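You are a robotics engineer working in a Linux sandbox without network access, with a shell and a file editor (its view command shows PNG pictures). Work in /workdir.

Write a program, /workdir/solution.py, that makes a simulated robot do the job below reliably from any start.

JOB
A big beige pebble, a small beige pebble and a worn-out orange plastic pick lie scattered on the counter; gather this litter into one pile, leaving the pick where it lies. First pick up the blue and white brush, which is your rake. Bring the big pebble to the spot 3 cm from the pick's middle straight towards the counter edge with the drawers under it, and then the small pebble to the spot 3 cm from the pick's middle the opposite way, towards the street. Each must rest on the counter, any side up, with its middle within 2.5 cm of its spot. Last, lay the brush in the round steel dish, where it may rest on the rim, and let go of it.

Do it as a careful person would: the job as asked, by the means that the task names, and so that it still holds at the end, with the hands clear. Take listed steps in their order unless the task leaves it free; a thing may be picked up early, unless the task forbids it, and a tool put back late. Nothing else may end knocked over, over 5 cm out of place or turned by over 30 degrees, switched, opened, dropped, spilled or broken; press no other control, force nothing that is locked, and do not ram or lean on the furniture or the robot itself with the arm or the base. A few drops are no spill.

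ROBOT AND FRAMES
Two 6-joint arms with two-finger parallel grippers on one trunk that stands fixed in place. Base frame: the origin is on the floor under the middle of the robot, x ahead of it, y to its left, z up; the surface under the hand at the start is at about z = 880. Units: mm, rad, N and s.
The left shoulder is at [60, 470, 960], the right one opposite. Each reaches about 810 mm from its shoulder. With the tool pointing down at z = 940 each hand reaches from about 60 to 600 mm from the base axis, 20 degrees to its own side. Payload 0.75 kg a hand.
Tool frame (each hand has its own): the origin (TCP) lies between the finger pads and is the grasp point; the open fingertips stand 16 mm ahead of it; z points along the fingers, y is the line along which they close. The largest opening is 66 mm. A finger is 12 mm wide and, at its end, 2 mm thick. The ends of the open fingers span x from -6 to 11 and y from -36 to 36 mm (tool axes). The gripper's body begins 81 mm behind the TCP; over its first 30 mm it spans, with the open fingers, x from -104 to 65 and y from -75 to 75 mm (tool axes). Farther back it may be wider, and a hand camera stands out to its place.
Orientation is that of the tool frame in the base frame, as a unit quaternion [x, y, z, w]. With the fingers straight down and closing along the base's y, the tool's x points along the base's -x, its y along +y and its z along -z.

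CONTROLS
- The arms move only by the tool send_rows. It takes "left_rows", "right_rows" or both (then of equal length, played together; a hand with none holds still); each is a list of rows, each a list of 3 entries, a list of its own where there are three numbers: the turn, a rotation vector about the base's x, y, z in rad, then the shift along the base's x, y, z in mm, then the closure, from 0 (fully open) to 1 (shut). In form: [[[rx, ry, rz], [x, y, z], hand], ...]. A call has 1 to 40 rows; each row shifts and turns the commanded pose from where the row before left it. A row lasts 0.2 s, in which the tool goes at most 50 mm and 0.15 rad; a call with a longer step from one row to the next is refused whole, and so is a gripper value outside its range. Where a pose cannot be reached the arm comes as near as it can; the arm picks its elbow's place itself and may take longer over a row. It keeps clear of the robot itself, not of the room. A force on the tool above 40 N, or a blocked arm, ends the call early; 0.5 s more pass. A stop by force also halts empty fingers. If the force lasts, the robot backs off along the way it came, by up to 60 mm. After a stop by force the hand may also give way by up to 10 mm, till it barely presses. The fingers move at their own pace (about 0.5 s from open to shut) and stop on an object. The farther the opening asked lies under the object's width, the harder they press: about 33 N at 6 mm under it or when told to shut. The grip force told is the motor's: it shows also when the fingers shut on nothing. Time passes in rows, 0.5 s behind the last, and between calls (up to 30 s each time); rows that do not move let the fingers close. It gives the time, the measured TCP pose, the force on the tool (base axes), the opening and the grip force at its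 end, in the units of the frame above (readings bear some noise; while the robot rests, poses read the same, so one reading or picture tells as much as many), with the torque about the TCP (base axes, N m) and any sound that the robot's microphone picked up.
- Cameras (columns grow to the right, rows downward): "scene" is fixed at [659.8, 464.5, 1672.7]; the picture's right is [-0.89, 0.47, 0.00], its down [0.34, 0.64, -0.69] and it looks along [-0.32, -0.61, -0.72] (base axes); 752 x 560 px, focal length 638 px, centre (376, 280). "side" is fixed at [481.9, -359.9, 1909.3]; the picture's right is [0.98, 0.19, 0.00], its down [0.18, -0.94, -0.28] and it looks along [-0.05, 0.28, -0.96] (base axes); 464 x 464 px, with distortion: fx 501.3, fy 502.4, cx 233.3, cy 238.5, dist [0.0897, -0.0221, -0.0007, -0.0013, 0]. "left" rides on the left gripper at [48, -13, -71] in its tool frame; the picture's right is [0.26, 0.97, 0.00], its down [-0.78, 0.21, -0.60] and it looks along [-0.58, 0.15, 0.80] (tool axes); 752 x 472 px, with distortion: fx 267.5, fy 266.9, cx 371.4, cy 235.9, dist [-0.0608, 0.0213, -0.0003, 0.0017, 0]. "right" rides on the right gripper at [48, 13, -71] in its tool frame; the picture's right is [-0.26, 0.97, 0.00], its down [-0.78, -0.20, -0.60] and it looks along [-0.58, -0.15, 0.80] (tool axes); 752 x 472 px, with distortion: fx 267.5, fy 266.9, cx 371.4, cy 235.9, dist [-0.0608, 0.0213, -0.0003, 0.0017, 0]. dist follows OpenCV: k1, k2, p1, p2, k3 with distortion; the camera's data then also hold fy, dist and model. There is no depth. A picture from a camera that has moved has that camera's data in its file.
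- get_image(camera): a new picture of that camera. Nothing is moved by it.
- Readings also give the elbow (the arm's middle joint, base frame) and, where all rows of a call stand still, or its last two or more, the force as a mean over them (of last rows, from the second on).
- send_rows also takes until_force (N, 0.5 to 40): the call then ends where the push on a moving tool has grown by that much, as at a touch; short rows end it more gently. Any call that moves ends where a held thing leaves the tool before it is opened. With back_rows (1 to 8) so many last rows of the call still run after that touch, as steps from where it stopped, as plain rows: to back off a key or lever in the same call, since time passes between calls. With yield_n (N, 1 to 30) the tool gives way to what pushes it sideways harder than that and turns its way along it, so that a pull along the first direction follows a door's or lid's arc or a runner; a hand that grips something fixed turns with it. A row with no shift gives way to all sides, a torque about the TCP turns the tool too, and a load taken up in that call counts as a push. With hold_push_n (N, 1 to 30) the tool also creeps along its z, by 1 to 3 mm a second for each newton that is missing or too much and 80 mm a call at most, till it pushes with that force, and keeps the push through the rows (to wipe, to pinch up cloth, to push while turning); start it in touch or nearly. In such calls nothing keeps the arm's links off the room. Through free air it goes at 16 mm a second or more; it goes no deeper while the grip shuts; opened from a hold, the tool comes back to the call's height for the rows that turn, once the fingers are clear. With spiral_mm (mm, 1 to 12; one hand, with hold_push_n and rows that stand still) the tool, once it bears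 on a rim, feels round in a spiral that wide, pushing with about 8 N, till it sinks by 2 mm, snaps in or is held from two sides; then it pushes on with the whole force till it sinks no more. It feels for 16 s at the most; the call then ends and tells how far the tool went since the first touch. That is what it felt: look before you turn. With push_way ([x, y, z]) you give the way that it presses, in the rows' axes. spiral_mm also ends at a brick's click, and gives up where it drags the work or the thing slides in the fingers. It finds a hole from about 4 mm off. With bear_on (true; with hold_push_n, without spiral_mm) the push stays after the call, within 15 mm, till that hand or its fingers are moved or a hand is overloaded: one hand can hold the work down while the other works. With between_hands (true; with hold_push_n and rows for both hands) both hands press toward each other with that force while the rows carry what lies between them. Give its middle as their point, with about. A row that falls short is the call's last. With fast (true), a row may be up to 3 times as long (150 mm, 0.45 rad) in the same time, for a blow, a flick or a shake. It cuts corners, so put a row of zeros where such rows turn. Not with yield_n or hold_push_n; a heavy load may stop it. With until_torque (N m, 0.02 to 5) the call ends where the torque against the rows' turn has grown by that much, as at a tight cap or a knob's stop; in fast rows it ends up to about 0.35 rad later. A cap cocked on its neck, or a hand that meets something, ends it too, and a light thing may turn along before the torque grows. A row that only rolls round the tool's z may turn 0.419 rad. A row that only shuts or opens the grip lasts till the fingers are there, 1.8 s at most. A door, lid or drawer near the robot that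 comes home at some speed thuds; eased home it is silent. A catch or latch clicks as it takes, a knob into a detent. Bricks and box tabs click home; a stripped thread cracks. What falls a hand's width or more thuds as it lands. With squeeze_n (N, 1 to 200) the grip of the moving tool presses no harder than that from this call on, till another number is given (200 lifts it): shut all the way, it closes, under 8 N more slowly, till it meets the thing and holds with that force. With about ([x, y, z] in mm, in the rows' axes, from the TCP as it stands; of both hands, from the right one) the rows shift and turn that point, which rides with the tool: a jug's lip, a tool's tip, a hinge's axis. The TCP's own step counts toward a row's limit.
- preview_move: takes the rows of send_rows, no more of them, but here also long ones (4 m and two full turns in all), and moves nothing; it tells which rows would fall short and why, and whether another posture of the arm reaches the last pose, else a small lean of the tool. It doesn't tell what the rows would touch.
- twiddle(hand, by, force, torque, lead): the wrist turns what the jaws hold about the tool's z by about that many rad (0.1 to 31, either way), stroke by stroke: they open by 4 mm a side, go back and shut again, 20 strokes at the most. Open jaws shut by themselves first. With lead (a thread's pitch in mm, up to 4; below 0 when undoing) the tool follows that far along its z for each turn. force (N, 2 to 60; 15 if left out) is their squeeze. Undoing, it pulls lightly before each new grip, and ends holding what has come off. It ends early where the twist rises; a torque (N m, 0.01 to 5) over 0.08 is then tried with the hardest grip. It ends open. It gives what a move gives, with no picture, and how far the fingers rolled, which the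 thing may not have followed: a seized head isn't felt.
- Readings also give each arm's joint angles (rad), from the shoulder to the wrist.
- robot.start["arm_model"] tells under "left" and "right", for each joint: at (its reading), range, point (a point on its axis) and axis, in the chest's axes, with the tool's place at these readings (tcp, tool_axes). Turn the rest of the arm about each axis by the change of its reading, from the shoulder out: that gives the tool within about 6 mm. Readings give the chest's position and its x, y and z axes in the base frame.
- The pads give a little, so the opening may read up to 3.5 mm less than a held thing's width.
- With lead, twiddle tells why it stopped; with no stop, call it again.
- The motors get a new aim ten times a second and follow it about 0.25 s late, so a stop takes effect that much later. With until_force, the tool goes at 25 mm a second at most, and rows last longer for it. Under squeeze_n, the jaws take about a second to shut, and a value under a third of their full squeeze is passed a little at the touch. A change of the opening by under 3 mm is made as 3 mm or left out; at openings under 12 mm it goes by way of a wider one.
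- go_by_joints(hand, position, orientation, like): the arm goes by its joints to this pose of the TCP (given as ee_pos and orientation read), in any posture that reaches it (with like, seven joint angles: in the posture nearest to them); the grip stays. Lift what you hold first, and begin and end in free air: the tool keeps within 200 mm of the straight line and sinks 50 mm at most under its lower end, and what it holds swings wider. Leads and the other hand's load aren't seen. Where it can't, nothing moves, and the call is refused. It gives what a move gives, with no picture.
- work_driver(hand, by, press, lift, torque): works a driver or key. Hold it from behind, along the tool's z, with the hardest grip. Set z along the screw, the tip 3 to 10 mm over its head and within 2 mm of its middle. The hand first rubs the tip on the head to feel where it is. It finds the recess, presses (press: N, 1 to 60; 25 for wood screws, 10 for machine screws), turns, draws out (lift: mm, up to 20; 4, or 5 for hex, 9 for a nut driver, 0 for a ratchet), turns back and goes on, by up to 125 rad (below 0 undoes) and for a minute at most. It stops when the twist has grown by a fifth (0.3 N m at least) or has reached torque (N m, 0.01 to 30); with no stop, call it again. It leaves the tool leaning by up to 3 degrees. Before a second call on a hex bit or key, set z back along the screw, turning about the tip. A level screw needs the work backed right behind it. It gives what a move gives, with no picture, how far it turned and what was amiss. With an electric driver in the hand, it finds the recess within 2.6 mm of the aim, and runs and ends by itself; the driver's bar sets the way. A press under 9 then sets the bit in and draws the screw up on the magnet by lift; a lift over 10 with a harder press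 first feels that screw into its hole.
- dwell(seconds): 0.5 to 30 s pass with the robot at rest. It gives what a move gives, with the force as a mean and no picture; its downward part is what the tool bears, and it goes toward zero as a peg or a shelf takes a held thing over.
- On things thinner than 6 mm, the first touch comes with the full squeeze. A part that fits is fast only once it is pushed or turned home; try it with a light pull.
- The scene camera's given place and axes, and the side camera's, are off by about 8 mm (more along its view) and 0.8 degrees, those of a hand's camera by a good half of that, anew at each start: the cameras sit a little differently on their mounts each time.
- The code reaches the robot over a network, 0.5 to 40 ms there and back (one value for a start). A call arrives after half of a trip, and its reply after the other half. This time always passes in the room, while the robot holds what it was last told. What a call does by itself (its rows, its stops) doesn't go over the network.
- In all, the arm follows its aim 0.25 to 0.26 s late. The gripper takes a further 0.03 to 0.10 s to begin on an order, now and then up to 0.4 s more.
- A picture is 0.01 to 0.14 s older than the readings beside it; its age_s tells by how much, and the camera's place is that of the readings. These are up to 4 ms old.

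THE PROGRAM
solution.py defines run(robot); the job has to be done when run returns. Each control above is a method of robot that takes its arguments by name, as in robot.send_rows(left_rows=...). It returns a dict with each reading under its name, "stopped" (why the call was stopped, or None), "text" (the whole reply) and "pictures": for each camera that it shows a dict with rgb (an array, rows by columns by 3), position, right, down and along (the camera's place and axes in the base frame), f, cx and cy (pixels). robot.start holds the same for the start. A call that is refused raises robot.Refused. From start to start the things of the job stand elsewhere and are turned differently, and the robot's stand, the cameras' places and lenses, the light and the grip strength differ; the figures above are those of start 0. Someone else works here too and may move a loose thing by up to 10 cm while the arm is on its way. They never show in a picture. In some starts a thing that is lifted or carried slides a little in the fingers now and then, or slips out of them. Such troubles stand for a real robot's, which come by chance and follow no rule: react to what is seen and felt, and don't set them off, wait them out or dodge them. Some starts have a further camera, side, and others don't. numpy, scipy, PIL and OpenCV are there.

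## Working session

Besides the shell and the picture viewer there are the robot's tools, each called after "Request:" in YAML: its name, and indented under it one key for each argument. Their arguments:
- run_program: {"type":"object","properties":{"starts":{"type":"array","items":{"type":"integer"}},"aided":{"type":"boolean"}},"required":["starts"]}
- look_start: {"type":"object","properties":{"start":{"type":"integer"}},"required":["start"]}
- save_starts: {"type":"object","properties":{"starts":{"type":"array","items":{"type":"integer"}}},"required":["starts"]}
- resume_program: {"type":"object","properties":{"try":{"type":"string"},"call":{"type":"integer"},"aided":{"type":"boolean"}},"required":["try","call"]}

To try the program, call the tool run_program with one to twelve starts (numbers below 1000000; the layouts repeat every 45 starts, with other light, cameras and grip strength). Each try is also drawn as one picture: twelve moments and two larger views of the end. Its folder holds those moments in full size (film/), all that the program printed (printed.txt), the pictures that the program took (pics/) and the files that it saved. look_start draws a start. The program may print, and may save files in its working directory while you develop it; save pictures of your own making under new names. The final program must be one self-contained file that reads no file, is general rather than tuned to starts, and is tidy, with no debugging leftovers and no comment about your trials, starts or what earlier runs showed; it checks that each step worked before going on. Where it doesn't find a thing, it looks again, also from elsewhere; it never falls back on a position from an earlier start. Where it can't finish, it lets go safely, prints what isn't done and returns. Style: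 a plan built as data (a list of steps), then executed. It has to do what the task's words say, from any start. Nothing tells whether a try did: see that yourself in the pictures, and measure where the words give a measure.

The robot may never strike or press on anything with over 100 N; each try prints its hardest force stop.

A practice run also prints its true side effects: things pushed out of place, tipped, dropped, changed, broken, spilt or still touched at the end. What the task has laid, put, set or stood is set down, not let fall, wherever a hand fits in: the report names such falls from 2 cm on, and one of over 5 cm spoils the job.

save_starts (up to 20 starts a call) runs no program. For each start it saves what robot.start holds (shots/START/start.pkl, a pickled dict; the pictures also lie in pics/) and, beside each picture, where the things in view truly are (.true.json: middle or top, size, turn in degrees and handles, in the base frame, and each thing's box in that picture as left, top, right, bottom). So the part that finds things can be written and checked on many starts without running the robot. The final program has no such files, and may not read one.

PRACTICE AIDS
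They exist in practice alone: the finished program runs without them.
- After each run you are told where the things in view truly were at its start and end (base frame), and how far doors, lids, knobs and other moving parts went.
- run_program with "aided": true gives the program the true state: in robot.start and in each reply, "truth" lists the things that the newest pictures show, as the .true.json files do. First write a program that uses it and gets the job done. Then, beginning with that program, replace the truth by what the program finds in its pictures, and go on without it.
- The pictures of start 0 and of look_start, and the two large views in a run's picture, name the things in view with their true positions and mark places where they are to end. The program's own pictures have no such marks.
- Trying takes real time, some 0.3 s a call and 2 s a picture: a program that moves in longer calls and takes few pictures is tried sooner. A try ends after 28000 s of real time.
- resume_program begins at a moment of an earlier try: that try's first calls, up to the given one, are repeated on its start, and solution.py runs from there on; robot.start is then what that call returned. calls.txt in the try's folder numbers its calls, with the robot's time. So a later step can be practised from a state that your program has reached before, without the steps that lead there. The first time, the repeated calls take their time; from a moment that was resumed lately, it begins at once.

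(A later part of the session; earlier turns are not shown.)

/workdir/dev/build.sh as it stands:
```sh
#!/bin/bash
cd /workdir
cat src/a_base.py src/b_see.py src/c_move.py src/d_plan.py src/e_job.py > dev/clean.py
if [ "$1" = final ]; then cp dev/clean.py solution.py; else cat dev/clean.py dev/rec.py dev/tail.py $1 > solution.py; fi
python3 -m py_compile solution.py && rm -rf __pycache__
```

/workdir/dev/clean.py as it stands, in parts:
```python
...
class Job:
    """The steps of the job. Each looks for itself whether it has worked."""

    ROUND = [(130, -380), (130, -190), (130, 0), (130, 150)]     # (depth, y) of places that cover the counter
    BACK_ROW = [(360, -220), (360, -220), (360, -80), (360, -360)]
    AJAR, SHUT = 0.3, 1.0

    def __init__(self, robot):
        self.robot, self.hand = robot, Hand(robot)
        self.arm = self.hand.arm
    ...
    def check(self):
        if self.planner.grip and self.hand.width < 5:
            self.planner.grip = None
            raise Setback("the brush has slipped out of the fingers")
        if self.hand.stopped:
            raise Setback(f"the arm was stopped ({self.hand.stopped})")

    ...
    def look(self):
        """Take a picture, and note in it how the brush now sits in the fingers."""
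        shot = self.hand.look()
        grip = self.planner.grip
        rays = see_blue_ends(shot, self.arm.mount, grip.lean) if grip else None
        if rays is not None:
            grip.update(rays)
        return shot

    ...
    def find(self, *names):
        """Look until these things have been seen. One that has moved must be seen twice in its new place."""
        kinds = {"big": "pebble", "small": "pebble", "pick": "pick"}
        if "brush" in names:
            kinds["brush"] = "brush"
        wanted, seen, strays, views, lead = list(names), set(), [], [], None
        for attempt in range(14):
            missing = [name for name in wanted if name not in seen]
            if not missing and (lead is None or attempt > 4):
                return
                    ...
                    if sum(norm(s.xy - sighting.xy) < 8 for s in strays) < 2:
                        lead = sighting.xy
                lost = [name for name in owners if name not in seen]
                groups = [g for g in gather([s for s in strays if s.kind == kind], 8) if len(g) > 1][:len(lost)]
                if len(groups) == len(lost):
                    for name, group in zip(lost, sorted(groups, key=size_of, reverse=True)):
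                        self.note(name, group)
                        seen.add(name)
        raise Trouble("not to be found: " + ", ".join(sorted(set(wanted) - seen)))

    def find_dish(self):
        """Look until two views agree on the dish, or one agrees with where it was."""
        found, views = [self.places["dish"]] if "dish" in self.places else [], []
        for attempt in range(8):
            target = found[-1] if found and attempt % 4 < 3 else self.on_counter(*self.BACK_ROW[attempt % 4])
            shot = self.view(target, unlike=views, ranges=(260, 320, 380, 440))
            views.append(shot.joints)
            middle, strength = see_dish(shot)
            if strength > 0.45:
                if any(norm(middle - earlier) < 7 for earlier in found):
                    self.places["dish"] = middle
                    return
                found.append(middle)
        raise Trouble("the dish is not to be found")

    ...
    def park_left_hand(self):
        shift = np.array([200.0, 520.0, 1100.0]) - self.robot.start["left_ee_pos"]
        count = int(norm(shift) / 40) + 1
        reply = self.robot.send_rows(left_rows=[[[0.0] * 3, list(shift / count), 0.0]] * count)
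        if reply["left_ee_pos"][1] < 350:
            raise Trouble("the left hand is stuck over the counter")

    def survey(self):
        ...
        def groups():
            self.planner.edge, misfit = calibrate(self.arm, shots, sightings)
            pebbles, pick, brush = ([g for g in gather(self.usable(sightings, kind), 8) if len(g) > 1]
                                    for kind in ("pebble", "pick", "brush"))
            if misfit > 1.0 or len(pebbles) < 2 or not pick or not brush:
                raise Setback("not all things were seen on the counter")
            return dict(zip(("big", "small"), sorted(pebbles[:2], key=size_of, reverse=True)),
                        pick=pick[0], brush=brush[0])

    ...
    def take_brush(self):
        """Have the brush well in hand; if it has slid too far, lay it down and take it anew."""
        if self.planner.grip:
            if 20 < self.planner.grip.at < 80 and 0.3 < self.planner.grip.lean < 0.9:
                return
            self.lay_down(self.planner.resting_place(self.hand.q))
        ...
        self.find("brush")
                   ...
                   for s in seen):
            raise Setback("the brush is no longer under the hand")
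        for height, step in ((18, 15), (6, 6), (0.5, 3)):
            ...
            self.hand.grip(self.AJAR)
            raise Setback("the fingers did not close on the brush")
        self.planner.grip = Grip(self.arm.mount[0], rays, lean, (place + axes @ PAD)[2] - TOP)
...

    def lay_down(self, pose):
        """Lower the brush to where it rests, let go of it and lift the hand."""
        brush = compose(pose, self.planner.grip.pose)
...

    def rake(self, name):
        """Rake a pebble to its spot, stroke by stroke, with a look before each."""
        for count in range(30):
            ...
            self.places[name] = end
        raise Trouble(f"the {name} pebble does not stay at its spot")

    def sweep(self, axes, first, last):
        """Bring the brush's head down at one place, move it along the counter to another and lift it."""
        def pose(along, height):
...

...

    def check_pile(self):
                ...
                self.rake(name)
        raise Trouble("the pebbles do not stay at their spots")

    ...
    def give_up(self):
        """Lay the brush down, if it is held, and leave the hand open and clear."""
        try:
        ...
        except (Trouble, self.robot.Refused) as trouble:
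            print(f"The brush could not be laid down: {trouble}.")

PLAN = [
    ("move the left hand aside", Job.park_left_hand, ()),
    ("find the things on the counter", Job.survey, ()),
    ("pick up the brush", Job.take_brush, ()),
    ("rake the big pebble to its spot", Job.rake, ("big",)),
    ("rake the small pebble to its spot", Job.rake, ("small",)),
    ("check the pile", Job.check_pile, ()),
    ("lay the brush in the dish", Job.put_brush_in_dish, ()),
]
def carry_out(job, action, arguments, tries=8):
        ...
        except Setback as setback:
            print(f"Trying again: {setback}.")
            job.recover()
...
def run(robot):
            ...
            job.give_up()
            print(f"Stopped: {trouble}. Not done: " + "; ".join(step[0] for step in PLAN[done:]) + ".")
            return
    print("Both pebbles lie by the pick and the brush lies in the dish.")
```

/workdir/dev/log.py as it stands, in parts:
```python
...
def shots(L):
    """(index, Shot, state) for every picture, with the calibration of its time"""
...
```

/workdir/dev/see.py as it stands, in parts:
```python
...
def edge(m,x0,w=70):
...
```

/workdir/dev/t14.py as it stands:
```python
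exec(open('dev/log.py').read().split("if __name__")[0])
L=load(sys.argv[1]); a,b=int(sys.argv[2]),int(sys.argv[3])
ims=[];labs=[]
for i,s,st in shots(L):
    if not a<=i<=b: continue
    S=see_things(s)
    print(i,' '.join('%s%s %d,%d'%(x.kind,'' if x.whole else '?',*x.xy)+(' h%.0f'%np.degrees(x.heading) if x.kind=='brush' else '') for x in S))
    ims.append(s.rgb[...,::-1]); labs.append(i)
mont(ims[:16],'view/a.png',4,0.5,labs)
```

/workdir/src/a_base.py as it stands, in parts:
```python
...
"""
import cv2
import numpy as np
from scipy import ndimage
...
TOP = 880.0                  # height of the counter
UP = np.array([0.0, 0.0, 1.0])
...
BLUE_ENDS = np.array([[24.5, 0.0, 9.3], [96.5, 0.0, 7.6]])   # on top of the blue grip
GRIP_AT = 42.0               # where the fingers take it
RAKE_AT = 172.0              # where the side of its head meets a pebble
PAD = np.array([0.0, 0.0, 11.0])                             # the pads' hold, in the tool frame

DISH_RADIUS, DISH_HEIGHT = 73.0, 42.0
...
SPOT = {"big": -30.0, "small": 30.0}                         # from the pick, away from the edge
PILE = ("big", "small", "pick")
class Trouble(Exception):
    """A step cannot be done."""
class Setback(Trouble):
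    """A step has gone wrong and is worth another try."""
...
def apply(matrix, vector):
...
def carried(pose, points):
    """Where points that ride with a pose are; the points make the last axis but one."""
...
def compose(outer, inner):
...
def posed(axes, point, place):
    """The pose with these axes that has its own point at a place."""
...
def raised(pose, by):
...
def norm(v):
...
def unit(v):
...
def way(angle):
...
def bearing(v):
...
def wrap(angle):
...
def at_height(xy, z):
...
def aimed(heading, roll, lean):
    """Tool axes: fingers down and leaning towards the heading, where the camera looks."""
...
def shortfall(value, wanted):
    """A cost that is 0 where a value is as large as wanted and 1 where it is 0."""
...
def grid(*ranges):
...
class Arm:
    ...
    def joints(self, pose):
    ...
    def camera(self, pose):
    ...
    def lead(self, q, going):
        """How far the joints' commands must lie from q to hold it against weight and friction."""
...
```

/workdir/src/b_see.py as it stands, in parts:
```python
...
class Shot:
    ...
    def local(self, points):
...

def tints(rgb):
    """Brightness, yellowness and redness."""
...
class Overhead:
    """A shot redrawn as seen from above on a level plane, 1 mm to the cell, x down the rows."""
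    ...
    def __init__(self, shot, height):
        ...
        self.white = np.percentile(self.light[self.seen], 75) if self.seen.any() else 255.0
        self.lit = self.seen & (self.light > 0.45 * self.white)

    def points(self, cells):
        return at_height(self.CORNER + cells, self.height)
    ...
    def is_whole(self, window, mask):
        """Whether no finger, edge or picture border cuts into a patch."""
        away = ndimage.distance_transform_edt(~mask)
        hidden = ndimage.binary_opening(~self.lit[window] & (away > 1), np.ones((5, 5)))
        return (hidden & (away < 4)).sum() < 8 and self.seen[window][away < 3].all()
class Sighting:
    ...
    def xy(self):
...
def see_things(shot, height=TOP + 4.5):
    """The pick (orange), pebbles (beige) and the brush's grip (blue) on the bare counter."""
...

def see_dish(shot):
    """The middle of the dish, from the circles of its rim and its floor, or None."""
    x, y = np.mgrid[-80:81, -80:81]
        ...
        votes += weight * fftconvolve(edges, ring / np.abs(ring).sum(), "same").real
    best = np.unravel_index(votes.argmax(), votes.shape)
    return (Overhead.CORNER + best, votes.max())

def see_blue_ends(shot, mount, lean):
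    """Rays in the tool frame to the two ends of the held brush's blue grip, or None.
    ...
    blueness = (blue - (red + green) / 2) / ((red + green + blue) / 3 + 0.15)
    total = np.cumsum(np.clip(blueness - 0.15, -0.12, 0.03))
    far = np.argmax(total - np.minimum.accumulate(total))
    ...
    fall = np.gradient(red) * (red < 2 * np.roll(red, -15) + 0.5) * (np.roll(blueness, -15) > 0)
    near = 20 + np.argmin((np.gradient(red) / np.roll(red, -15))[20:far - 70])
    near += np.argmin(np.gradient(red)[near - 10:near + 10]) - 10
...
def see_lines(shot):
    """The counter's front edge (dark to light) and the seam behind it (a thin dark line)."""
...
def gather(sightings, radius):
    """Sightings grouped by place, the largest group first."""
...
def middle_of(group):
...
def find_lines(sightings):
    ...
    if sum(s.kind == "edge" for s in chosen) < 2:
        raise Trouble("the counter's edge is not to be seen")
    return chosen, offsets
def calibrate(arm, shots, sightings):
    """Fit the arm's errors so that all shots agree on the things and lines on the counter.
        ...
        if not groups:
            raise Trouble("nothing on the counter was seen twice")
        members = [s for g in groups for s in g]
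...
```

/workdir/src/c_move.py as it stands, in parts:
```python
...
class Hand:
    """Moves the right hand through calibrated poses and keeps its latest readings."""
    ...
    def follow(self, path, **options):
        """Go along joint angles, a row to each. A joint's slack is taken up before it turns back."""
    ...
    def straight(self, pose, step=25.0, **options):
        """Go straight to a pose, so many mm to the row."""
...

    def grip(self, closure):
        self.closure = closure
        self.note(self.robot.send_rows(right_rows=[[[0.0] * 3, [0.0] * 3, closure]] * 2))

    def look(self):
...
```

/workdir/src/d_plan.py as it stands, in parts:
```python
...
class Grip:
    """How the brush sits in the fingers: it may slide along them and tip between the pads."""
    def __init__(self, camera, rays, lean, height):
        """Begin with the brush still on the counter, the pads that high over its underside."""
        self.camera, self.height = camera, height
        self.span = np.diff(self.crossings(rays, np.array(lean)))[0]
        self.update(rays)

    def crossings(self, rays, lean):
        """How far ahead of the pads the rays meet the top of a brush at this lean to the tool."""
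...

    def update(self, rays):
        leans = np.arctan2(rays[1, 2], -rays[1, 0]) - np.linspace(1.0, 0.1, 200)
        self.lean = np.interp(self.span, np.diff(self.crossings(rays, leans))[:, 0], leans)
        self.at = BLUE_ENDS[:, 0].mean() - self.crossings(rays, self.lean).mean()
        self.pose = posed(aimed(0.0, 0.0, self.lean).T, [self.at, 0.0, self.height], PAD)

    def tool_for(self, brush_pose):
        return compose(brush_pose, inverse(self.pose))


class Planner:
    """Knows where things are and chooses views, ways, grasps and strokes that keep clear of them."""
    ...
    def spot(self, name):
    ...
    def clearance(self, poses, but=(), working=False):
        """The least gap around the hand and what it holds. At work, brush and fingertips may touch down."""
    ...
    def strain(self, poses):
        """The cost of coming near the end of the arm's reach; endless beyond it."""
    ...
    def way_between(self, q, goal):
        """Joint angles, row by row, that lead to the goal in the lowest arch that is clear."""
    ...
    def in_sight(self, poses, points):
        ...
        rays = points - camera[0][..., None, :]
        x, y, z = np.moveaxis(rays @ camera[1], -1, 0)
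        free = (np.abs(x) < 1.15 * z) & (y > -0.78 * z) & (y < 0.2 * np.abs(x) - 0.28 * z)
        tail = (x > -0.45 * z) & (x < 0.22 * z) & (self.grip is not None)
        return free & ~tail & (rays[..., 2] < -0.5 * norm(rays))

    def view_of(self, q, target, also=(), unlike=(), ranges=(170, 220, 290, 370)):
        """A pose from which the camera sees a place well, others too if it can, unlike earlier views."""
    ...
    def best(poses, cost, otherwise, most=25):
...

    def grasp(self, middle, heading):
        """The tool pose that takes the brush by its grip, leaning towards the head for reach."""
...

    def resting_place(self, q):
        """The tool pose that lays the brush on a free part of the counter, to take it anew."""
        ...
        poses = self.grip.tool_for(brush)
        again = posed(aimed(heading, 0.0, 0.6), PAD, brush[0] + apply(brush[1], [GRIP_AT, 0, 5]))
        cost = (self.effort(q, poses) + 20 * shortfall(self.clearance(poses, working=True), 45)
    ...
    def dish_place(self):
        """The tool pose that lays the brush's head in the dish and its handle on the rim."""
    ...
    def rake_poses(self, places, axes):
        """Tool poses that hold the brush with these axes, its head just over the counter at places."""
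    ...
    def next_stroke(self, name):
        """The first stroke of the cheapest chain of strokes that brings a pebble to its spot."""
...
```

View /workdir/view/a.png

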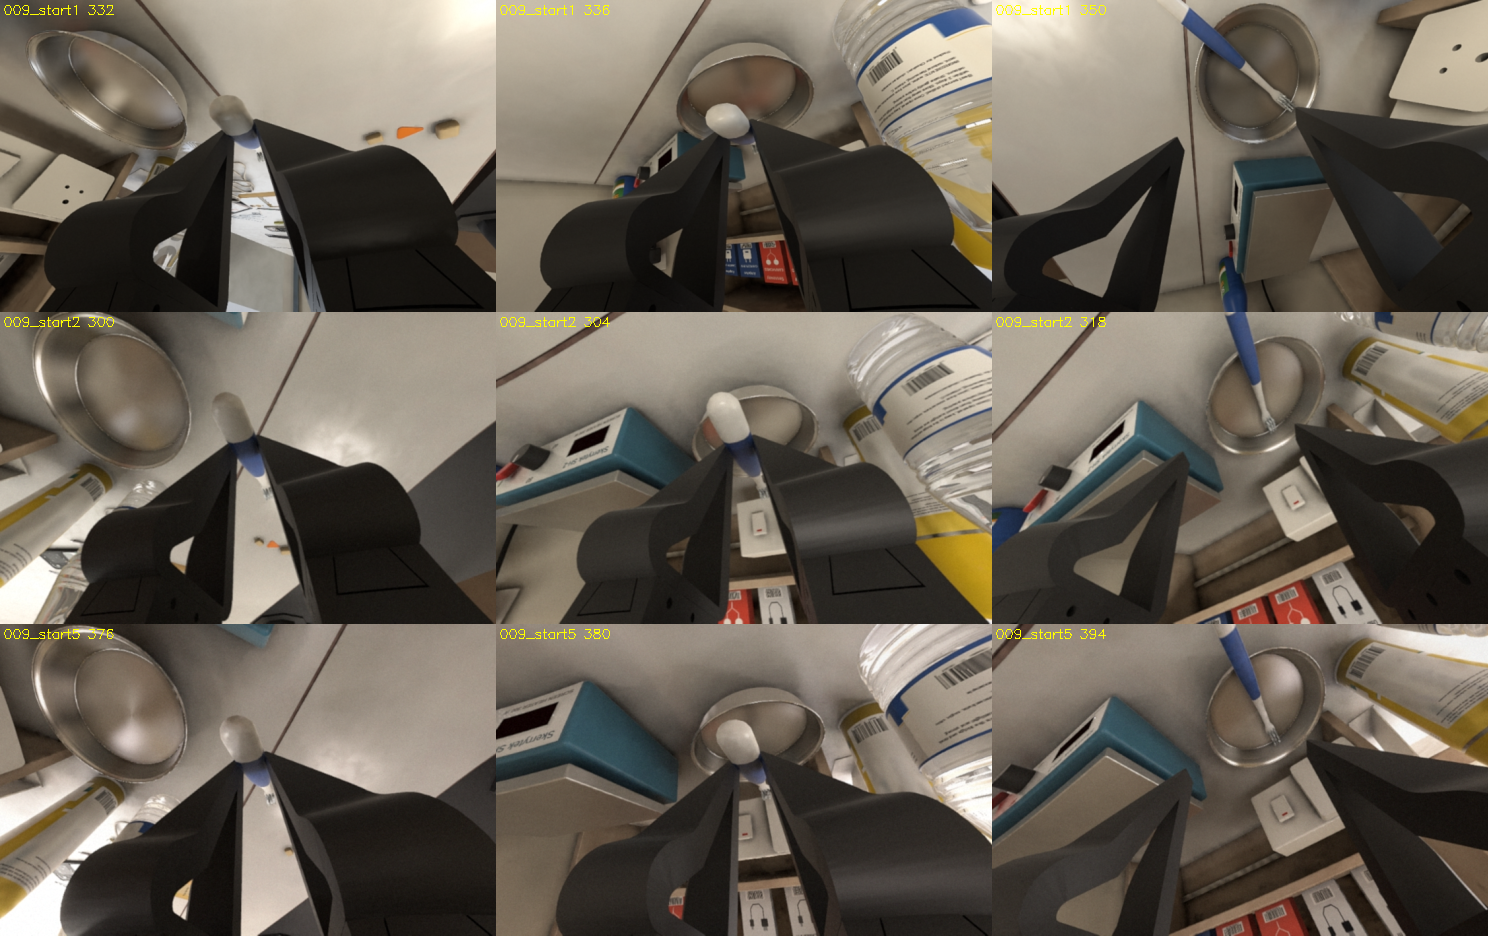

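```bash
cd /workdir && cp -r src src_v1 && python3 - <<'E'
import re
def sub(f,a,b):
    s=open(f).read(); assert s.count(a)==1,(f,a,s.count(a)); open(f,'w').write(s.replace(a,b))
A,B,C,D='src/a_base.py','src/b_see.py','src/c_move.py','src/d_plan.py'
sub(A,'import cv2\n','from itertools import combinations, cycle\n\nimport cv2\n')
sub(A,"""PAD = np.array([0.0, 0.0, 11.0])                             # the pads' hold, in the tool frame
""","""
# In the tool frame: the pads' hold, and the corner of a leaning finger that is lowest.
PAD = np.array([4.0, 0.0, 11.5])
FINGERTIP = np.array([10.0, 0.0, 16.0])
""")
sub(B,'''def tints(rgb):''','''def above_fingers(local):
    """Whether points in the hand camera's axes show in the part of its picture that no finger hides."""
    x, y, z = np.moveaxis(local, -1, 0)
    return y < 0.2 * np.abs(x) - 0.28 * z


def behind_brush(local):
    """Whether points in the hand camera's axes may be hidden by a brush in the fingers."""
    return np.abs(local[..., 0] + 0.11 * local[..., 2]) < 0.33 * local[..., 2]


def tints(rgb):''')
sub(B,'''        self.lit = self.seen & (self.light > 0.45 * self.white)
''','''        self.lit = self.seen & (self.light > 0.45 * self.white)
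        self.finger = ~self.lit & ~above_fingers(local)
''')
sub(B,'''        """Whether no finger, edge or picture border cuts into a patch."""''','''        """Whether neither a finger nor the picture's border cuts into a patch."""''')
sub(B,"ndimage.binary_opening(~self.lit[window] & (away > 1)","ndimage.binary_opening(self.finger[window] & (away > 1)")
sub(B,'''def see_dish(shot):
    """The middle of the dish, from the circles of its rim and its floor, or None."""''','''def see_dish(shot, near=None):
    """The likeliest middle of the dish, from the circles of its rim and floor, and how well they fit."""''')
sub(B,'''    best = np.unravel_index(votes.argmax(), votes.shape)
    return (Overhead.CORNER + best, votes.max())''','''    places = Overhead.CORNER + np.moveaxis(np.indices(votes.shape), 0, -1)
    if near is not None:
        votes[norm(places - near) > 110] = 0
    return places.reshape(-1, 2)[votes.argmax()], votes.max()''')
s=open(B).read()
a=s.index("    total = np.cumsum(np.clip(blueness"); b=s.index("    near = 20 + np.argmin(")
s=s[:a]+'''    total = np.cumsum(np.clip(blueness - 0.15, -0.12, 0.03) * (pitch < 1.2))
    run = total - np.minimum.accumulate(total)
    longest = np.maximum.accumulate(run)
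    far = np.argmax(run[:1 + np.argmax((longest > 2) & (run < longest - 1.9))])
    if not 0.62 < pitch[far] < 1.1:
        return None
    far += np.argmax(np.gradient(red)[far - 25:far + 25]) - 25
'''+s[b:]
open(B,'w').write(s)

sub(C,'''    def grip(self, closure):
        self.closure = closure
        self.note(self.robot.send_rows(right_rows=[[[0.0] * 3, [0.0] * 3, closure]] * 2))
''','''    def grip(self, closure, ease=0.0):
        """Open or shut the fingers, after easing the arm's aim upwards by so many mm."""
        rows = [[[0.0] * 3, list(ease * UP), self.closure]] + [[[0.0] * 3, [0.0] * 3, closure]] * 2
        self.closure = closure
        self.note(self.robot.send_rows(right_rows=rows))
''')

sub(D,'''        x, y, z = np.moveaxis(rays @ camera[1], -1, 0)
        free = (np.abs(x) < 1.15 * z) & (y > -0.78 * z) & (y < 0.2 * np.abs(x) - 0.28 * z)
        tail = (x > -0.45 * z) & (x < 0.22 * z) & (self.grip is not None)
        return free & ~tail & (rays[..., 2] < -0.5 * norm(rays))
''','''        local = rays @ camera[1]
        x, y, z = np.moveaxis(local, -1, 0)
        framed = (np.abs(x) < 1.15 * z) & (y > -0.78 * z) & (rays[..., 2] < -0.5 * norm(rays))
        return framed & above_fingers(local) & ~(behind_brush(local) & (self.grip is not None))
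''')
s=open(D).read()
a=s.index("    def grasp(self"); b=s.index("    def resting_place")
s=s[:a]+'''    def wanted_lean(self):
        """How far the fingers should lean towards the brush's head; a far dish needs more."""
        return np.interp(self.places["dish"][0], (620, 680), LEANS)

    def grasp(self, middle, heading):
        """The tool pose that takes the brush by its blue grip, with the fingertips on the counter."""
        upright, askew, at = grid(np.arange(0, 0.6, 0.05), (0, -0.12, 0.12), GRIP_AT + np.array([0, -8, 12, 24]))
        tips = middle + (at - BLUE_ENDS[:, 0].mean())[:, None] * way(heading)
        poses = posed(aimed(heading + askew, 0.0, self.wanted_lean() - upright), FINGERTIP, at_height(tips, TOP))
        cost = 3 * upright + 4 * np.abs(askew) + np.abs(at - GRIP_AT) / 15
        for height in (0, 60):
            cost += self.strain(raised(poses, height))
            cost += 12 * shortfall(self.clearance(raised(poses, height), working=True), 20)
        return self.best(poses, cost, "the brush lies where it cannot be taken")

'''+s[b:]
open(D,'w').write(s)
sub(D,"again = posed(aimed(heading, 0.0, 0.6), PAD, brush[0] + apply(brush[1], [GRIP_AT, 0, 5]))","again = posed(aimed(heading, 0.0, self.wanted_lean()), PAD, brush[0] + apply(brush[1], [GRIP_AT, 0, 5]))")
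sub(A,"RAKE_AT = 172.0 ","LEANS = (0.48, 0.6)\nRAKE_AT = 172.0 ")
E
cat > src/e_job.py <<'E'


# ------------------------------------------------------------------------------- the job

class Job:
    """The steps of the job. Each looks for itself whether it has worked."""

    ROUND = [(130, -380), (130, -190), (130, 0), (130, 150)]     # (depth, y) of places that cover the counter
    BACK_ROW = [(360, -220), (360, -220), (360, -80), (360, -360)]
    KIND = {"big": "pebble", "small": "pebble", "pick": "pick", "brush": "brush"}
    AFAR = (290, 350, 420)
    OPEN, AJAR, NARROW, LOOSE, SHUT = 0.0, 0.3, 0.5, 0.72, 1.0

    def __init__(self, robot):
        self.robot, self.hand = robot, Hand(robot)
        self.arm = self.hand.arm
        self.planner = Planner(self.arm)
        self.places = self.planner.places
        self.shots, self.sightings = [], []
        self.brush_heading = 0.0
        self.blind_looks = 0
        self.doubted_dish = np.zeros(2)

    # -- moving and looking

    def check(self):
        if self.planner.grip and self.hand.width < 5:
            self.let_go()
            raise Setback("the brush has slipped out of the fingers")
        if self.hand.stopped:
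            raise Setback(f"the arm was stopped ({self.hand.stopped})")

    def let_go(self):
        """Note that the brush is out of the hand, and where to look for it."""
        self.places["brush"] = carried(compose(self.hand.pose, self.planner.grip.pose), BLUE_ENDS).mean(0)[:2]
        self.planner.grip = None

    def travel(self, pose):
        self.hand.follow(self.planner.way_between(self.hand.q, self.arm.joints(pose)))
        self.check()

    def go(self, pose, step):
        self.hand.straight(pose, step)
        self.check()

    def look(self):
        """Take a picture, and note in it how the brush now sits in the fingers."""
        shot, grip = self.hand.look(), self.planner.grip
        if grip:
            rays = see_blue_ends(shot, self.arm.mount, grip.lean)
            self.blind_looks = 0 if rays is not None and grip.update(rays) else self.blind_looks + 1
        return shot

    def view(self, target, **wishes):
        self.travel(self.planner.view_of(self.hand.q, target, **wishes))
        return self.look()

    def on_counter(self, depth, y):
        return np.array([self.planner.edge[0] + depth, y])

    def plausible(self, sightings, kind):
        return [s for s in sightings if s.kind == kind and not (self.planner.grip and behind_brush(s.rays))
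                and -10 < self.planner.depth(s.xy) < Planner.WORK_DEPTH + 30 and -650 < s.xy[1] < 400]

    def note(self, name, group):
        self.places[name] = middle_of(group)
        if name == "brush":
            self.brush_heading = bearing(np.mean([way(s.heading) for s in group], axis=0))

    def search_round(self, name):
        """Views for a thing: where it was, from near and from afar, then over the whole counter."""
        last = self.places[name]
        others = sorted((self.on_counter(*place) for place in self.ROUND), key=lambda place: norm(place - last))
        yield last, {}
        yield from cycle((place, {"ranges": self.AFAR}) for place in [last, last] + others)

    def find(self, *names):
        """Look until these things have been seen. One that has moved must be seen twice in its new place."""
        kinds = dict.fromkeys(self.KIND[name] for name in names + PILE)
        rounds = {name: self.search_round(name) for name in self.KIND}
        wanted, seen, strays, leads, views = list(names), set(), [], [], []
        for attempt in range(24):
            missing = [name for name in wanted if name not in seen]
            if not missing:
                return
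            leads = [lead for lead in leads if lead.kind in [self.KIND[name] for name in missing]]
            target, wishes = (leads.pop().xy, {}) if leads and attempt % 3 else next(rounds[missing[0]])
            shot = self.view(target, also=[self.places[name] for name in missing], unlike=views, **wishes)
            views.append(shot.joints)
            sightings = see_things(shot)
            for kind in kinds:
                owners = [name for name in self.KIND if self.KIND[name] == kind]
                for sighting in sorted(self.plausible(sightings, kind), key=lambda s: s.whole):
                    name = min(owners, key=lambda name: norm(self.places[name] - sighting.xy))
                    if norm(self.places[name] - sighting.xy) > 22:
                        leads.append(sighting)
                        if sighting.whole:
                            strays.append(sighting)
                            wanted += owners
                    elif sighting.whole:
                        self.note(name, [sighting])
                        seen.add(name)
                lost = [name for name in owners if name not in seen]
                groups = [g for g in gather([s for s in strays if s.kind == kind], 8) if len(g) > 1][:len(lost)]
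                if len(groups) == len(lost):
                    for name, group in zip(lost, sorted(groups, key=size_of, reverse=True)):
                        self.note(name, group)
                        seen.add(name)
        raise Trouble("not to be found: " + ", ".join(sorted(set(wanted) - seen)))

    def find_dish(self):
        """Look until two views agree on the dish, or one agrees with where it was."""
        found, views = [self.places["dish"]] if "dish" in self.places else [], []
        for attempt in range(12):
            target = found[-1] if found and attempt % 4 < 3 else self.on_counter(*self.BACK_ROW[attempt % 4])
            shot = self.view(target, unlike=views, ranges=self.AFAR)
            views.append(shot.joints)
            middle, fit = see_dish(shot)
            if fit > 0.45:
                if any(norm(middle - earlier) < 7 for earlier in found):
                    self.places["dish"] = middle
                    return
                found.append(middle)
        raise Trouble("the dish is not to be found")

    def astray(self):
        """The pebbles that a new look does not find at their spots."""
        self.find(*PILE)
        return [name for name in SPOT if norm(self.places[name] - self.planner.spot(name)) > 20]

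    def brush_in_dish(self):
        """Whether a look finds the brush on the dish's rim, with its head and its middle inside."""
        views = []
        for _ in range(3):
            shot = self.view(self.places["brush"], unlike=views, ranges=self.AFAR)
            views.append(shot.joints)
            for sighting in see_things(shot, TOP + DISH_HEIGHT + 5):
                if sighting.kind == "brush":
                    middle_and_head = sighting.xy + np.outer([30, 110], way(sighting.heading))
                    if (norm(middle_and_head - self.places["dish"]) < DISH_RADIUS - 4).all():
                        return True
        return False

    # -- the first look round

    def park_left_hand(self):
        shift = np.array([200.0, 520.0, 1100.0]) - self.robot.start["left_ee_pos"]
        count = int(norm(shift) / 40) + 1
        reply = self.robot.send_rows(left_rows=[[[0.0] * 3, list(shift / count), self.OPEN]] * count)
        if reply["left_ee_pos"][1] < 350:
            raise Trouble("the left hand is stuck over the counter")

    def add_view(self, target, **wishes):
        shot = self.view(target, also=[self.on_counter(0, target[1])],
                         unlike=[shot.joints for shot in self.shots], **wishes)
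        self.shots.append(shot)
        self.sightings += see_things(shot) + see_lines(shot)

    def take_stock(self):
        """Calibrate the arm by all views so far, and note the things on which they agree."""
        self.planner.edge, misfit = calibrate(self.arm, self.shots, self.sightings)
        pebbles, picks, brushes = (
            [g for g in gather([s for s in self.plausible(self.sightings, kind) if s.whole], 8) if len(g) > 1]
            for kind in ("pebble", "pick", "brush"))
        # One pebble that was moved also makes two groups, but they follow each other in time.
        times = [[self.shots.index(s.shot) for s in group] for group in pebbles]
        pairs = [(pebbles[a], pebbles[b]) for a, b in combinations(range(len(pebbles)), 2)
                 if times[a][0] <= times[b][-1] and times[b][0] <= times[a][-1]]
        if misfit > 1.0 or not (pairs and picks and brushes):
            raise Setback("not all things were seen on the counter")
        for name, group in zip(self.KIND, sorted(pairs[0], key=size_of, reverse=True) + [picks[0], brushes[0]]):
            self.note(name, group)

    def survey(self):
        """Look over the counter from afar, then at each thing from near by."""
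        for depth, y in self.ROUND + self.ROUND[::-1]:
            self.add_view(self.on_counter(depth, y), ranges=self.AFAR[:2])
        self.take_stock()
        self.planner.headroom = 30.0
        for name in list(self.KIND)[::-1] + list(self.KIND):
            self.add_view(self.places[name])
        self.take_stock()
        self.planner.headroom = 0.0

    # -- the brush

    def take_brush(self, least_lean=0.15):
        """Have the brush well in hand; if it has slid too far, lay it down and take it anew."""
        grip = self.planner.grip
        if grip and not (20 < grip.at < 80 and least_lean < grip.lean < 0.76 and self.blind_looks < 4):
            self.lay_down(self.hover(self.planner.resting_place(self.hand.q))[0])
        if not self.planner.grip:
            self.pick_up()

    def pick_up(self):
        self.hand.grip(self.AJAR)
        self.find("brush")
        pose = self.planner.grasp(self.places["brush"], self.brush_heading)
        self.travel(raised(pose, 60))
        if not any(s.kind == "brush" and norm(s.xy - self.places["brush"]) < 6
                   and abs(wrap(s.heading - self.brush_heading)) < 0.12 for s in see_things(self.look())):
            raise Setback("the brush is no longer under the hand")
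        self.hand.closure = self.NARROW
        for height, step in ((18, 15), (6, 6), (-1.2, 3)):
            self.go(raised(pose, height), step)
        self.hand.grip(self.SHUT, ease=4.0)
        place, axes = self.hand.pose
        lean = np.arctan2(-axes[2, 0], -axes[2, 2])
        rays = see_blue_ends(self.hand.look(), self.arm.mount, lean)
        grip = None if rays is None else Grip(self.arm.mount[0], rays, lean, (place + axes @ PAD)[2] - TOP)
        if not (grip and grip.is_sound() and 7 < self.hand.width < 18):
            self.hand.grip(self.NARROW, ease=4.0)
            raise Setback("the fingers did not close on the brush")
        self.planner.grip, self.blind_looks = grip, 0
        self.go(raised(pose, 35), 10)

    def hover(self, pose):
        """Go over a pose and look. Returns the pose, put right for a brush that has slid, and the shot."""
        brush = compose(pose, self.planner.grip.pose)
        self.travel(raised(pose, 55))
        shot = self.look()
        return self.planner.grip.tool_for(brush), shot

    def lay_down(self, pose):
        """Lower the brush to where it rests, let go of it and lift the hand."""
        for height, step in ((14, 12), (5, 5), (0, 3)):
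            self.go(raised(pose, height), step)
        self.let_go()
        self.hand.grip(self.LOOSE, ease=2.0)
        self.hand.grip(self.NARROW)
        self.hand.shift(55 * UP, 10)

    def put_brush_in_dish(self):
        if not self.planner.grip and norm(self.places["brush"] - self.places["dish"]) < 160 and self.brush_in_dish():
            return
        self.mend_pile()
        self.take_brush(self.planner.wanted_lean() - 0.15)
        self.find_dish()
        pose, shot = self.hover(self.planner.dish_place())
        dish = self.places["dish"]
        if norm(see_dish(shot, dish)[0] - dish) > 12 and norm(self.doubted_dish - dish) > 8:
            self.doubted_dish = dish
            raise Setback("the dish does not show under the brush")
        self.lay_down(pose)
        if not self.brush_in_dish():
            raise Setback("the brush does not lie in the dish")

    # -- the pebbles

    def rake(self, name):
        """Rake a pebble to its spot, stroke by stroke, with a look before each."""
        for count in range(30):
            self.take_brush()
            self.find(name, *[other for other in PILE if norm(self.places[other] - self.places[name]) < 190])
            if norm(self.places[name] - self.planner.spot(name)) < min(11 + 0.4 * count, 19):
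                return
            axes, first, last, end = self.planner.next_stroke(name)
            self.sweep(axes, first, last)
            self.places[name] = end
        raise Trouble(f"the {name} pebble does not stay at its spot")

    def sweep(self, axes, first, last):
        """Bring the brush's head down at one place, move it along the counter to another and lift it."""
        def pose(along, height):
            return raised(self.planner.rake_poses(first + along * unit(last - first), axes), height)

        length = norm(last - first)
        self.travel(pose(0, 24))
        self.look()
        self.go(pose(0, 5), 8)
        self.go(pose(4, 1.5), 4)
        self.go(pose(9, 0), 4)
        for along in np.linspace(9, length, 2 + int(length / 35))[1:]:
            self.go(pose(along, 0), 7)
        self.go(pose(length - 6, 4), 6)
        self.go(pose(length - 8, 26), 12)

    def mend_pile(self):
        """Rake again what has been moved since it was raked."""
        for _ in range(4):
            names = self.astray()
            if not names:
                return
            for name in names:
                self.rake(name)
        raise Trouble("the pebbles do not stay at their spots")

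    def check_pile(self):
        names = self.astray()
        if names:
            raise Trouble(f"the {names[0]} pebble is no longer at its spot")

    # -- getting clear

    def get_clear(self):
        """Lift the hand, which opens unless it holds the brush."""
        if not self.planner.grip:
            self.hand.closure = self.AJAR
        self.hand.shift(np.clip(TOP + 70 - self.hand.pose[0][2], 10, 60) * UP, 10)

    def give_up(self):
        """Lay the brush down, if it is held, and leave the hand open and clear."""
        try:
            self.get_clear()
            if self.planner.grip:
                self.lay_down(self.hover(self.planner.resting_place(self.hand.q))[0])
        except (Trouble, self.robot.Refused) as trouble:
            print(f"The brush could not be laid down: {trouble}.")


PLAN = [
    ("move the left hand aside", Job.park_left_hand, ()),
    ("find the litter and the brush", Job.survey, ()),
    ("find the dish", Job.find_dish, ()),
    ("pick up the brush", Job.take_brush, ()),
    ("rake the big pebble to its spot", Job.rake, ("big",)),
    ("rake the small pebble to its spot", Job.rake, ("small",)),
    ("lay the brush in the dish", Job.put_brush_in_dish, ()),
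    ("see that the pile still holds", Job.check_pile, ()),
    ("draw the hand clear", Job.get_clear, ()),
]


def carry_out(job, action, arguments, tries=10):
    for _ in range(tries - 1):
        try:
            return action(job, *arguments)
        except Setback as setback:
            print(f"Trying again: {setback}.")
            job.get_clear()
    return action(job, *arguments)


def run(robot):
    job = Job(robot)
    for done, (_, action, arguments) in enumerate(PLAN):
        try:
            carry_out(job, action, arguments)
        except (Trouble, robot.Refused) as trouble:
            job.give_up()
            print(f"Stopped: {trouble}. Not done: " + "; ".join(step[0] for step in PLAN[done:]) + ".")
            return
    print("Both pebbles lie by the pick and the brush lies in the dish.")
E
python3 - <<'E'
def sub(f,a,b):
    s=open(f).read(); assert s.count(a)==1,(f,a,s.count(a)); open(f,'w').write(s.replace(a,b))
B,D='src/b_see.py','src/d_plan.py'
sub(D,'''        self.camera, self.height = camera, height
        self.span = np.diff(self.crossings(rays, np.array(lean)))[0]
        self.update(rays)
''','''        self.camera, self.height, self.lean = camera, height, lean
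        near, far = self.crossings(rays, np.array(lean))
        self.span, self.at = far - near, BLUE_ENDS[:, 0].mean() - (near + far) / 2

    @property
    def pose(self):
        """The brush's pose in the tool frame."""
        return posed(aimed(0.0, 0.0, self.lean).T, [self.at, 0.0, self.height], PAD)

    def is_sound(self):
        """Whether the blue that was seen is as long as the brush's grip and lies between the pads."""
        return abs(self.span - np.ptp(BLUE_ENDS[:, 0])) < 9 and 20 < self.at < 80
''')
s=open(D).read()
a=s.index("    def update(self, rays):"); b=s.index("    def tool_for")
s=s[:a]+'''    def update(self, rays):
        """Take over the lean and place that new rays show, unless no slide could explain them."""
        leans = np.arctan2(rays[1, 2], -rays[1, 0]) - np.linspace(1.0, 0.05, 200)
        lean = np.interp(self.span, np.diff(self.crossings(rays, leans))[:, 0], leans)
        at = BLUE_ENDS[:, 0].mean() - self.crossings(rays, lean).mean()
        if abs(lean - self.lean) > 0.3 or abs(at - self.at) > 25:
            return False
        self.lean, self.at = lean, at
        return True

'''+s[b:]
open(D,'w').write(s)
sub(B,'raise Trouble("the counter\'s edge is not to be seen")','raise Setback("the counter\'s edge is not to be seen")')
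sub(B,'raise Trouble("nothing on the counter was seen twice")','raise Setback("nothing on the counter was seen twice")')
E
dev/build.sh && python3 dev/t13.py 009_start1 009_start2 009_start5 && python3 dev/t14.py 009_start9 88 135
```

```text
009_start1 
  NEW span 74.2: 40.5/33(-0) 40.7/33(+0) 
  NEW span 75.1: 40.7/31(+1) 40.7/31(-73) 
  NEW span 72.8: 40.3/33(-0) 
  NEW span 72.2: 40.2/34(+1) 40.2/34(+1) 40.3/35(+0) 40.2/34(+2) 40.4/35(+1) 42.5/34(+1) 42.6/34(+1) 46.9/33(+0) 46.8/33(+1) None None 48.7/32(-2) 48.3/31(-1) None None None 48.0/34(+1) 48.1/33(+2) 48.1/33(+1) None 
009_start2 
  NEW span 76.2: 40.6/30(-0) 
  NEW span 75.0: 40.3/31(+1) 
  NEW span 77.1: 40.5/30(+1) 
  NEW span 75.9: 40.3/32(+1) 
  NEW span 75.5: 37.8/31(+1) 
  NEW span 74.0: 34.7/35(-0) 34.5/35(-0) 34.6/35(-2) 34.8/36(-2) 34.8/36(-0) 34.8/36(-2) 35.0/36(+1) 34.8/36(-1) 34.9/36(-1) 35.0/36(-1) 34.9/35(+0) 34.7/36(-1) 34.8/36(-0) 34.7/35(-0) 34.7/35(+1) 
009_start5 
  NEW span 72.3: 40.5/36(-0) None 
  NEW span 72.8: 40.1/32(+1) None 
  NEW span 73.8: 40.3/35(+2) 
  NEW span 74.0: 40.6/26(-0) 
  NEW span 73.3: 31.9/36(-0) 33.5/36(+0) 33.4/36(+1) 36.4/36(+0) 32.5/37(+0) 32.4/37(-0) 32.4/37(-1) 32.6/37(-0) 32.6/37(+1) 32.6/37(+1) 32.7/37(-0) 32.7/37(+0) 32.7/37(+0) 35.2/37(+1) 35.1/37(+0) 35.3/37(+2) 35.3/37(-0) 40.4/35(+2) 42.8/34(+1) 
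90 
93 pick 414,53 pebble? 378,160 pebble? 492,126 brush? 481,-204 h104
96 
100 
103 pebble? 409,44 pebble? 478,-30 brush 479,-203 h104
106 brush 481,-203 h104
109 
113 pebble 479,-30
116 pick 414,54 brush? 481,-204 h104
119 pebble? 477,-30 pebble? 632,-358
122 pick? 413,55 pebble 379,159
125 pick 414,54 pebble 380,159 pebble? 479,-30
128 pebble? 478,-31
131 pick 414,53 pebble? 378,161 pebble? 478,-29
```

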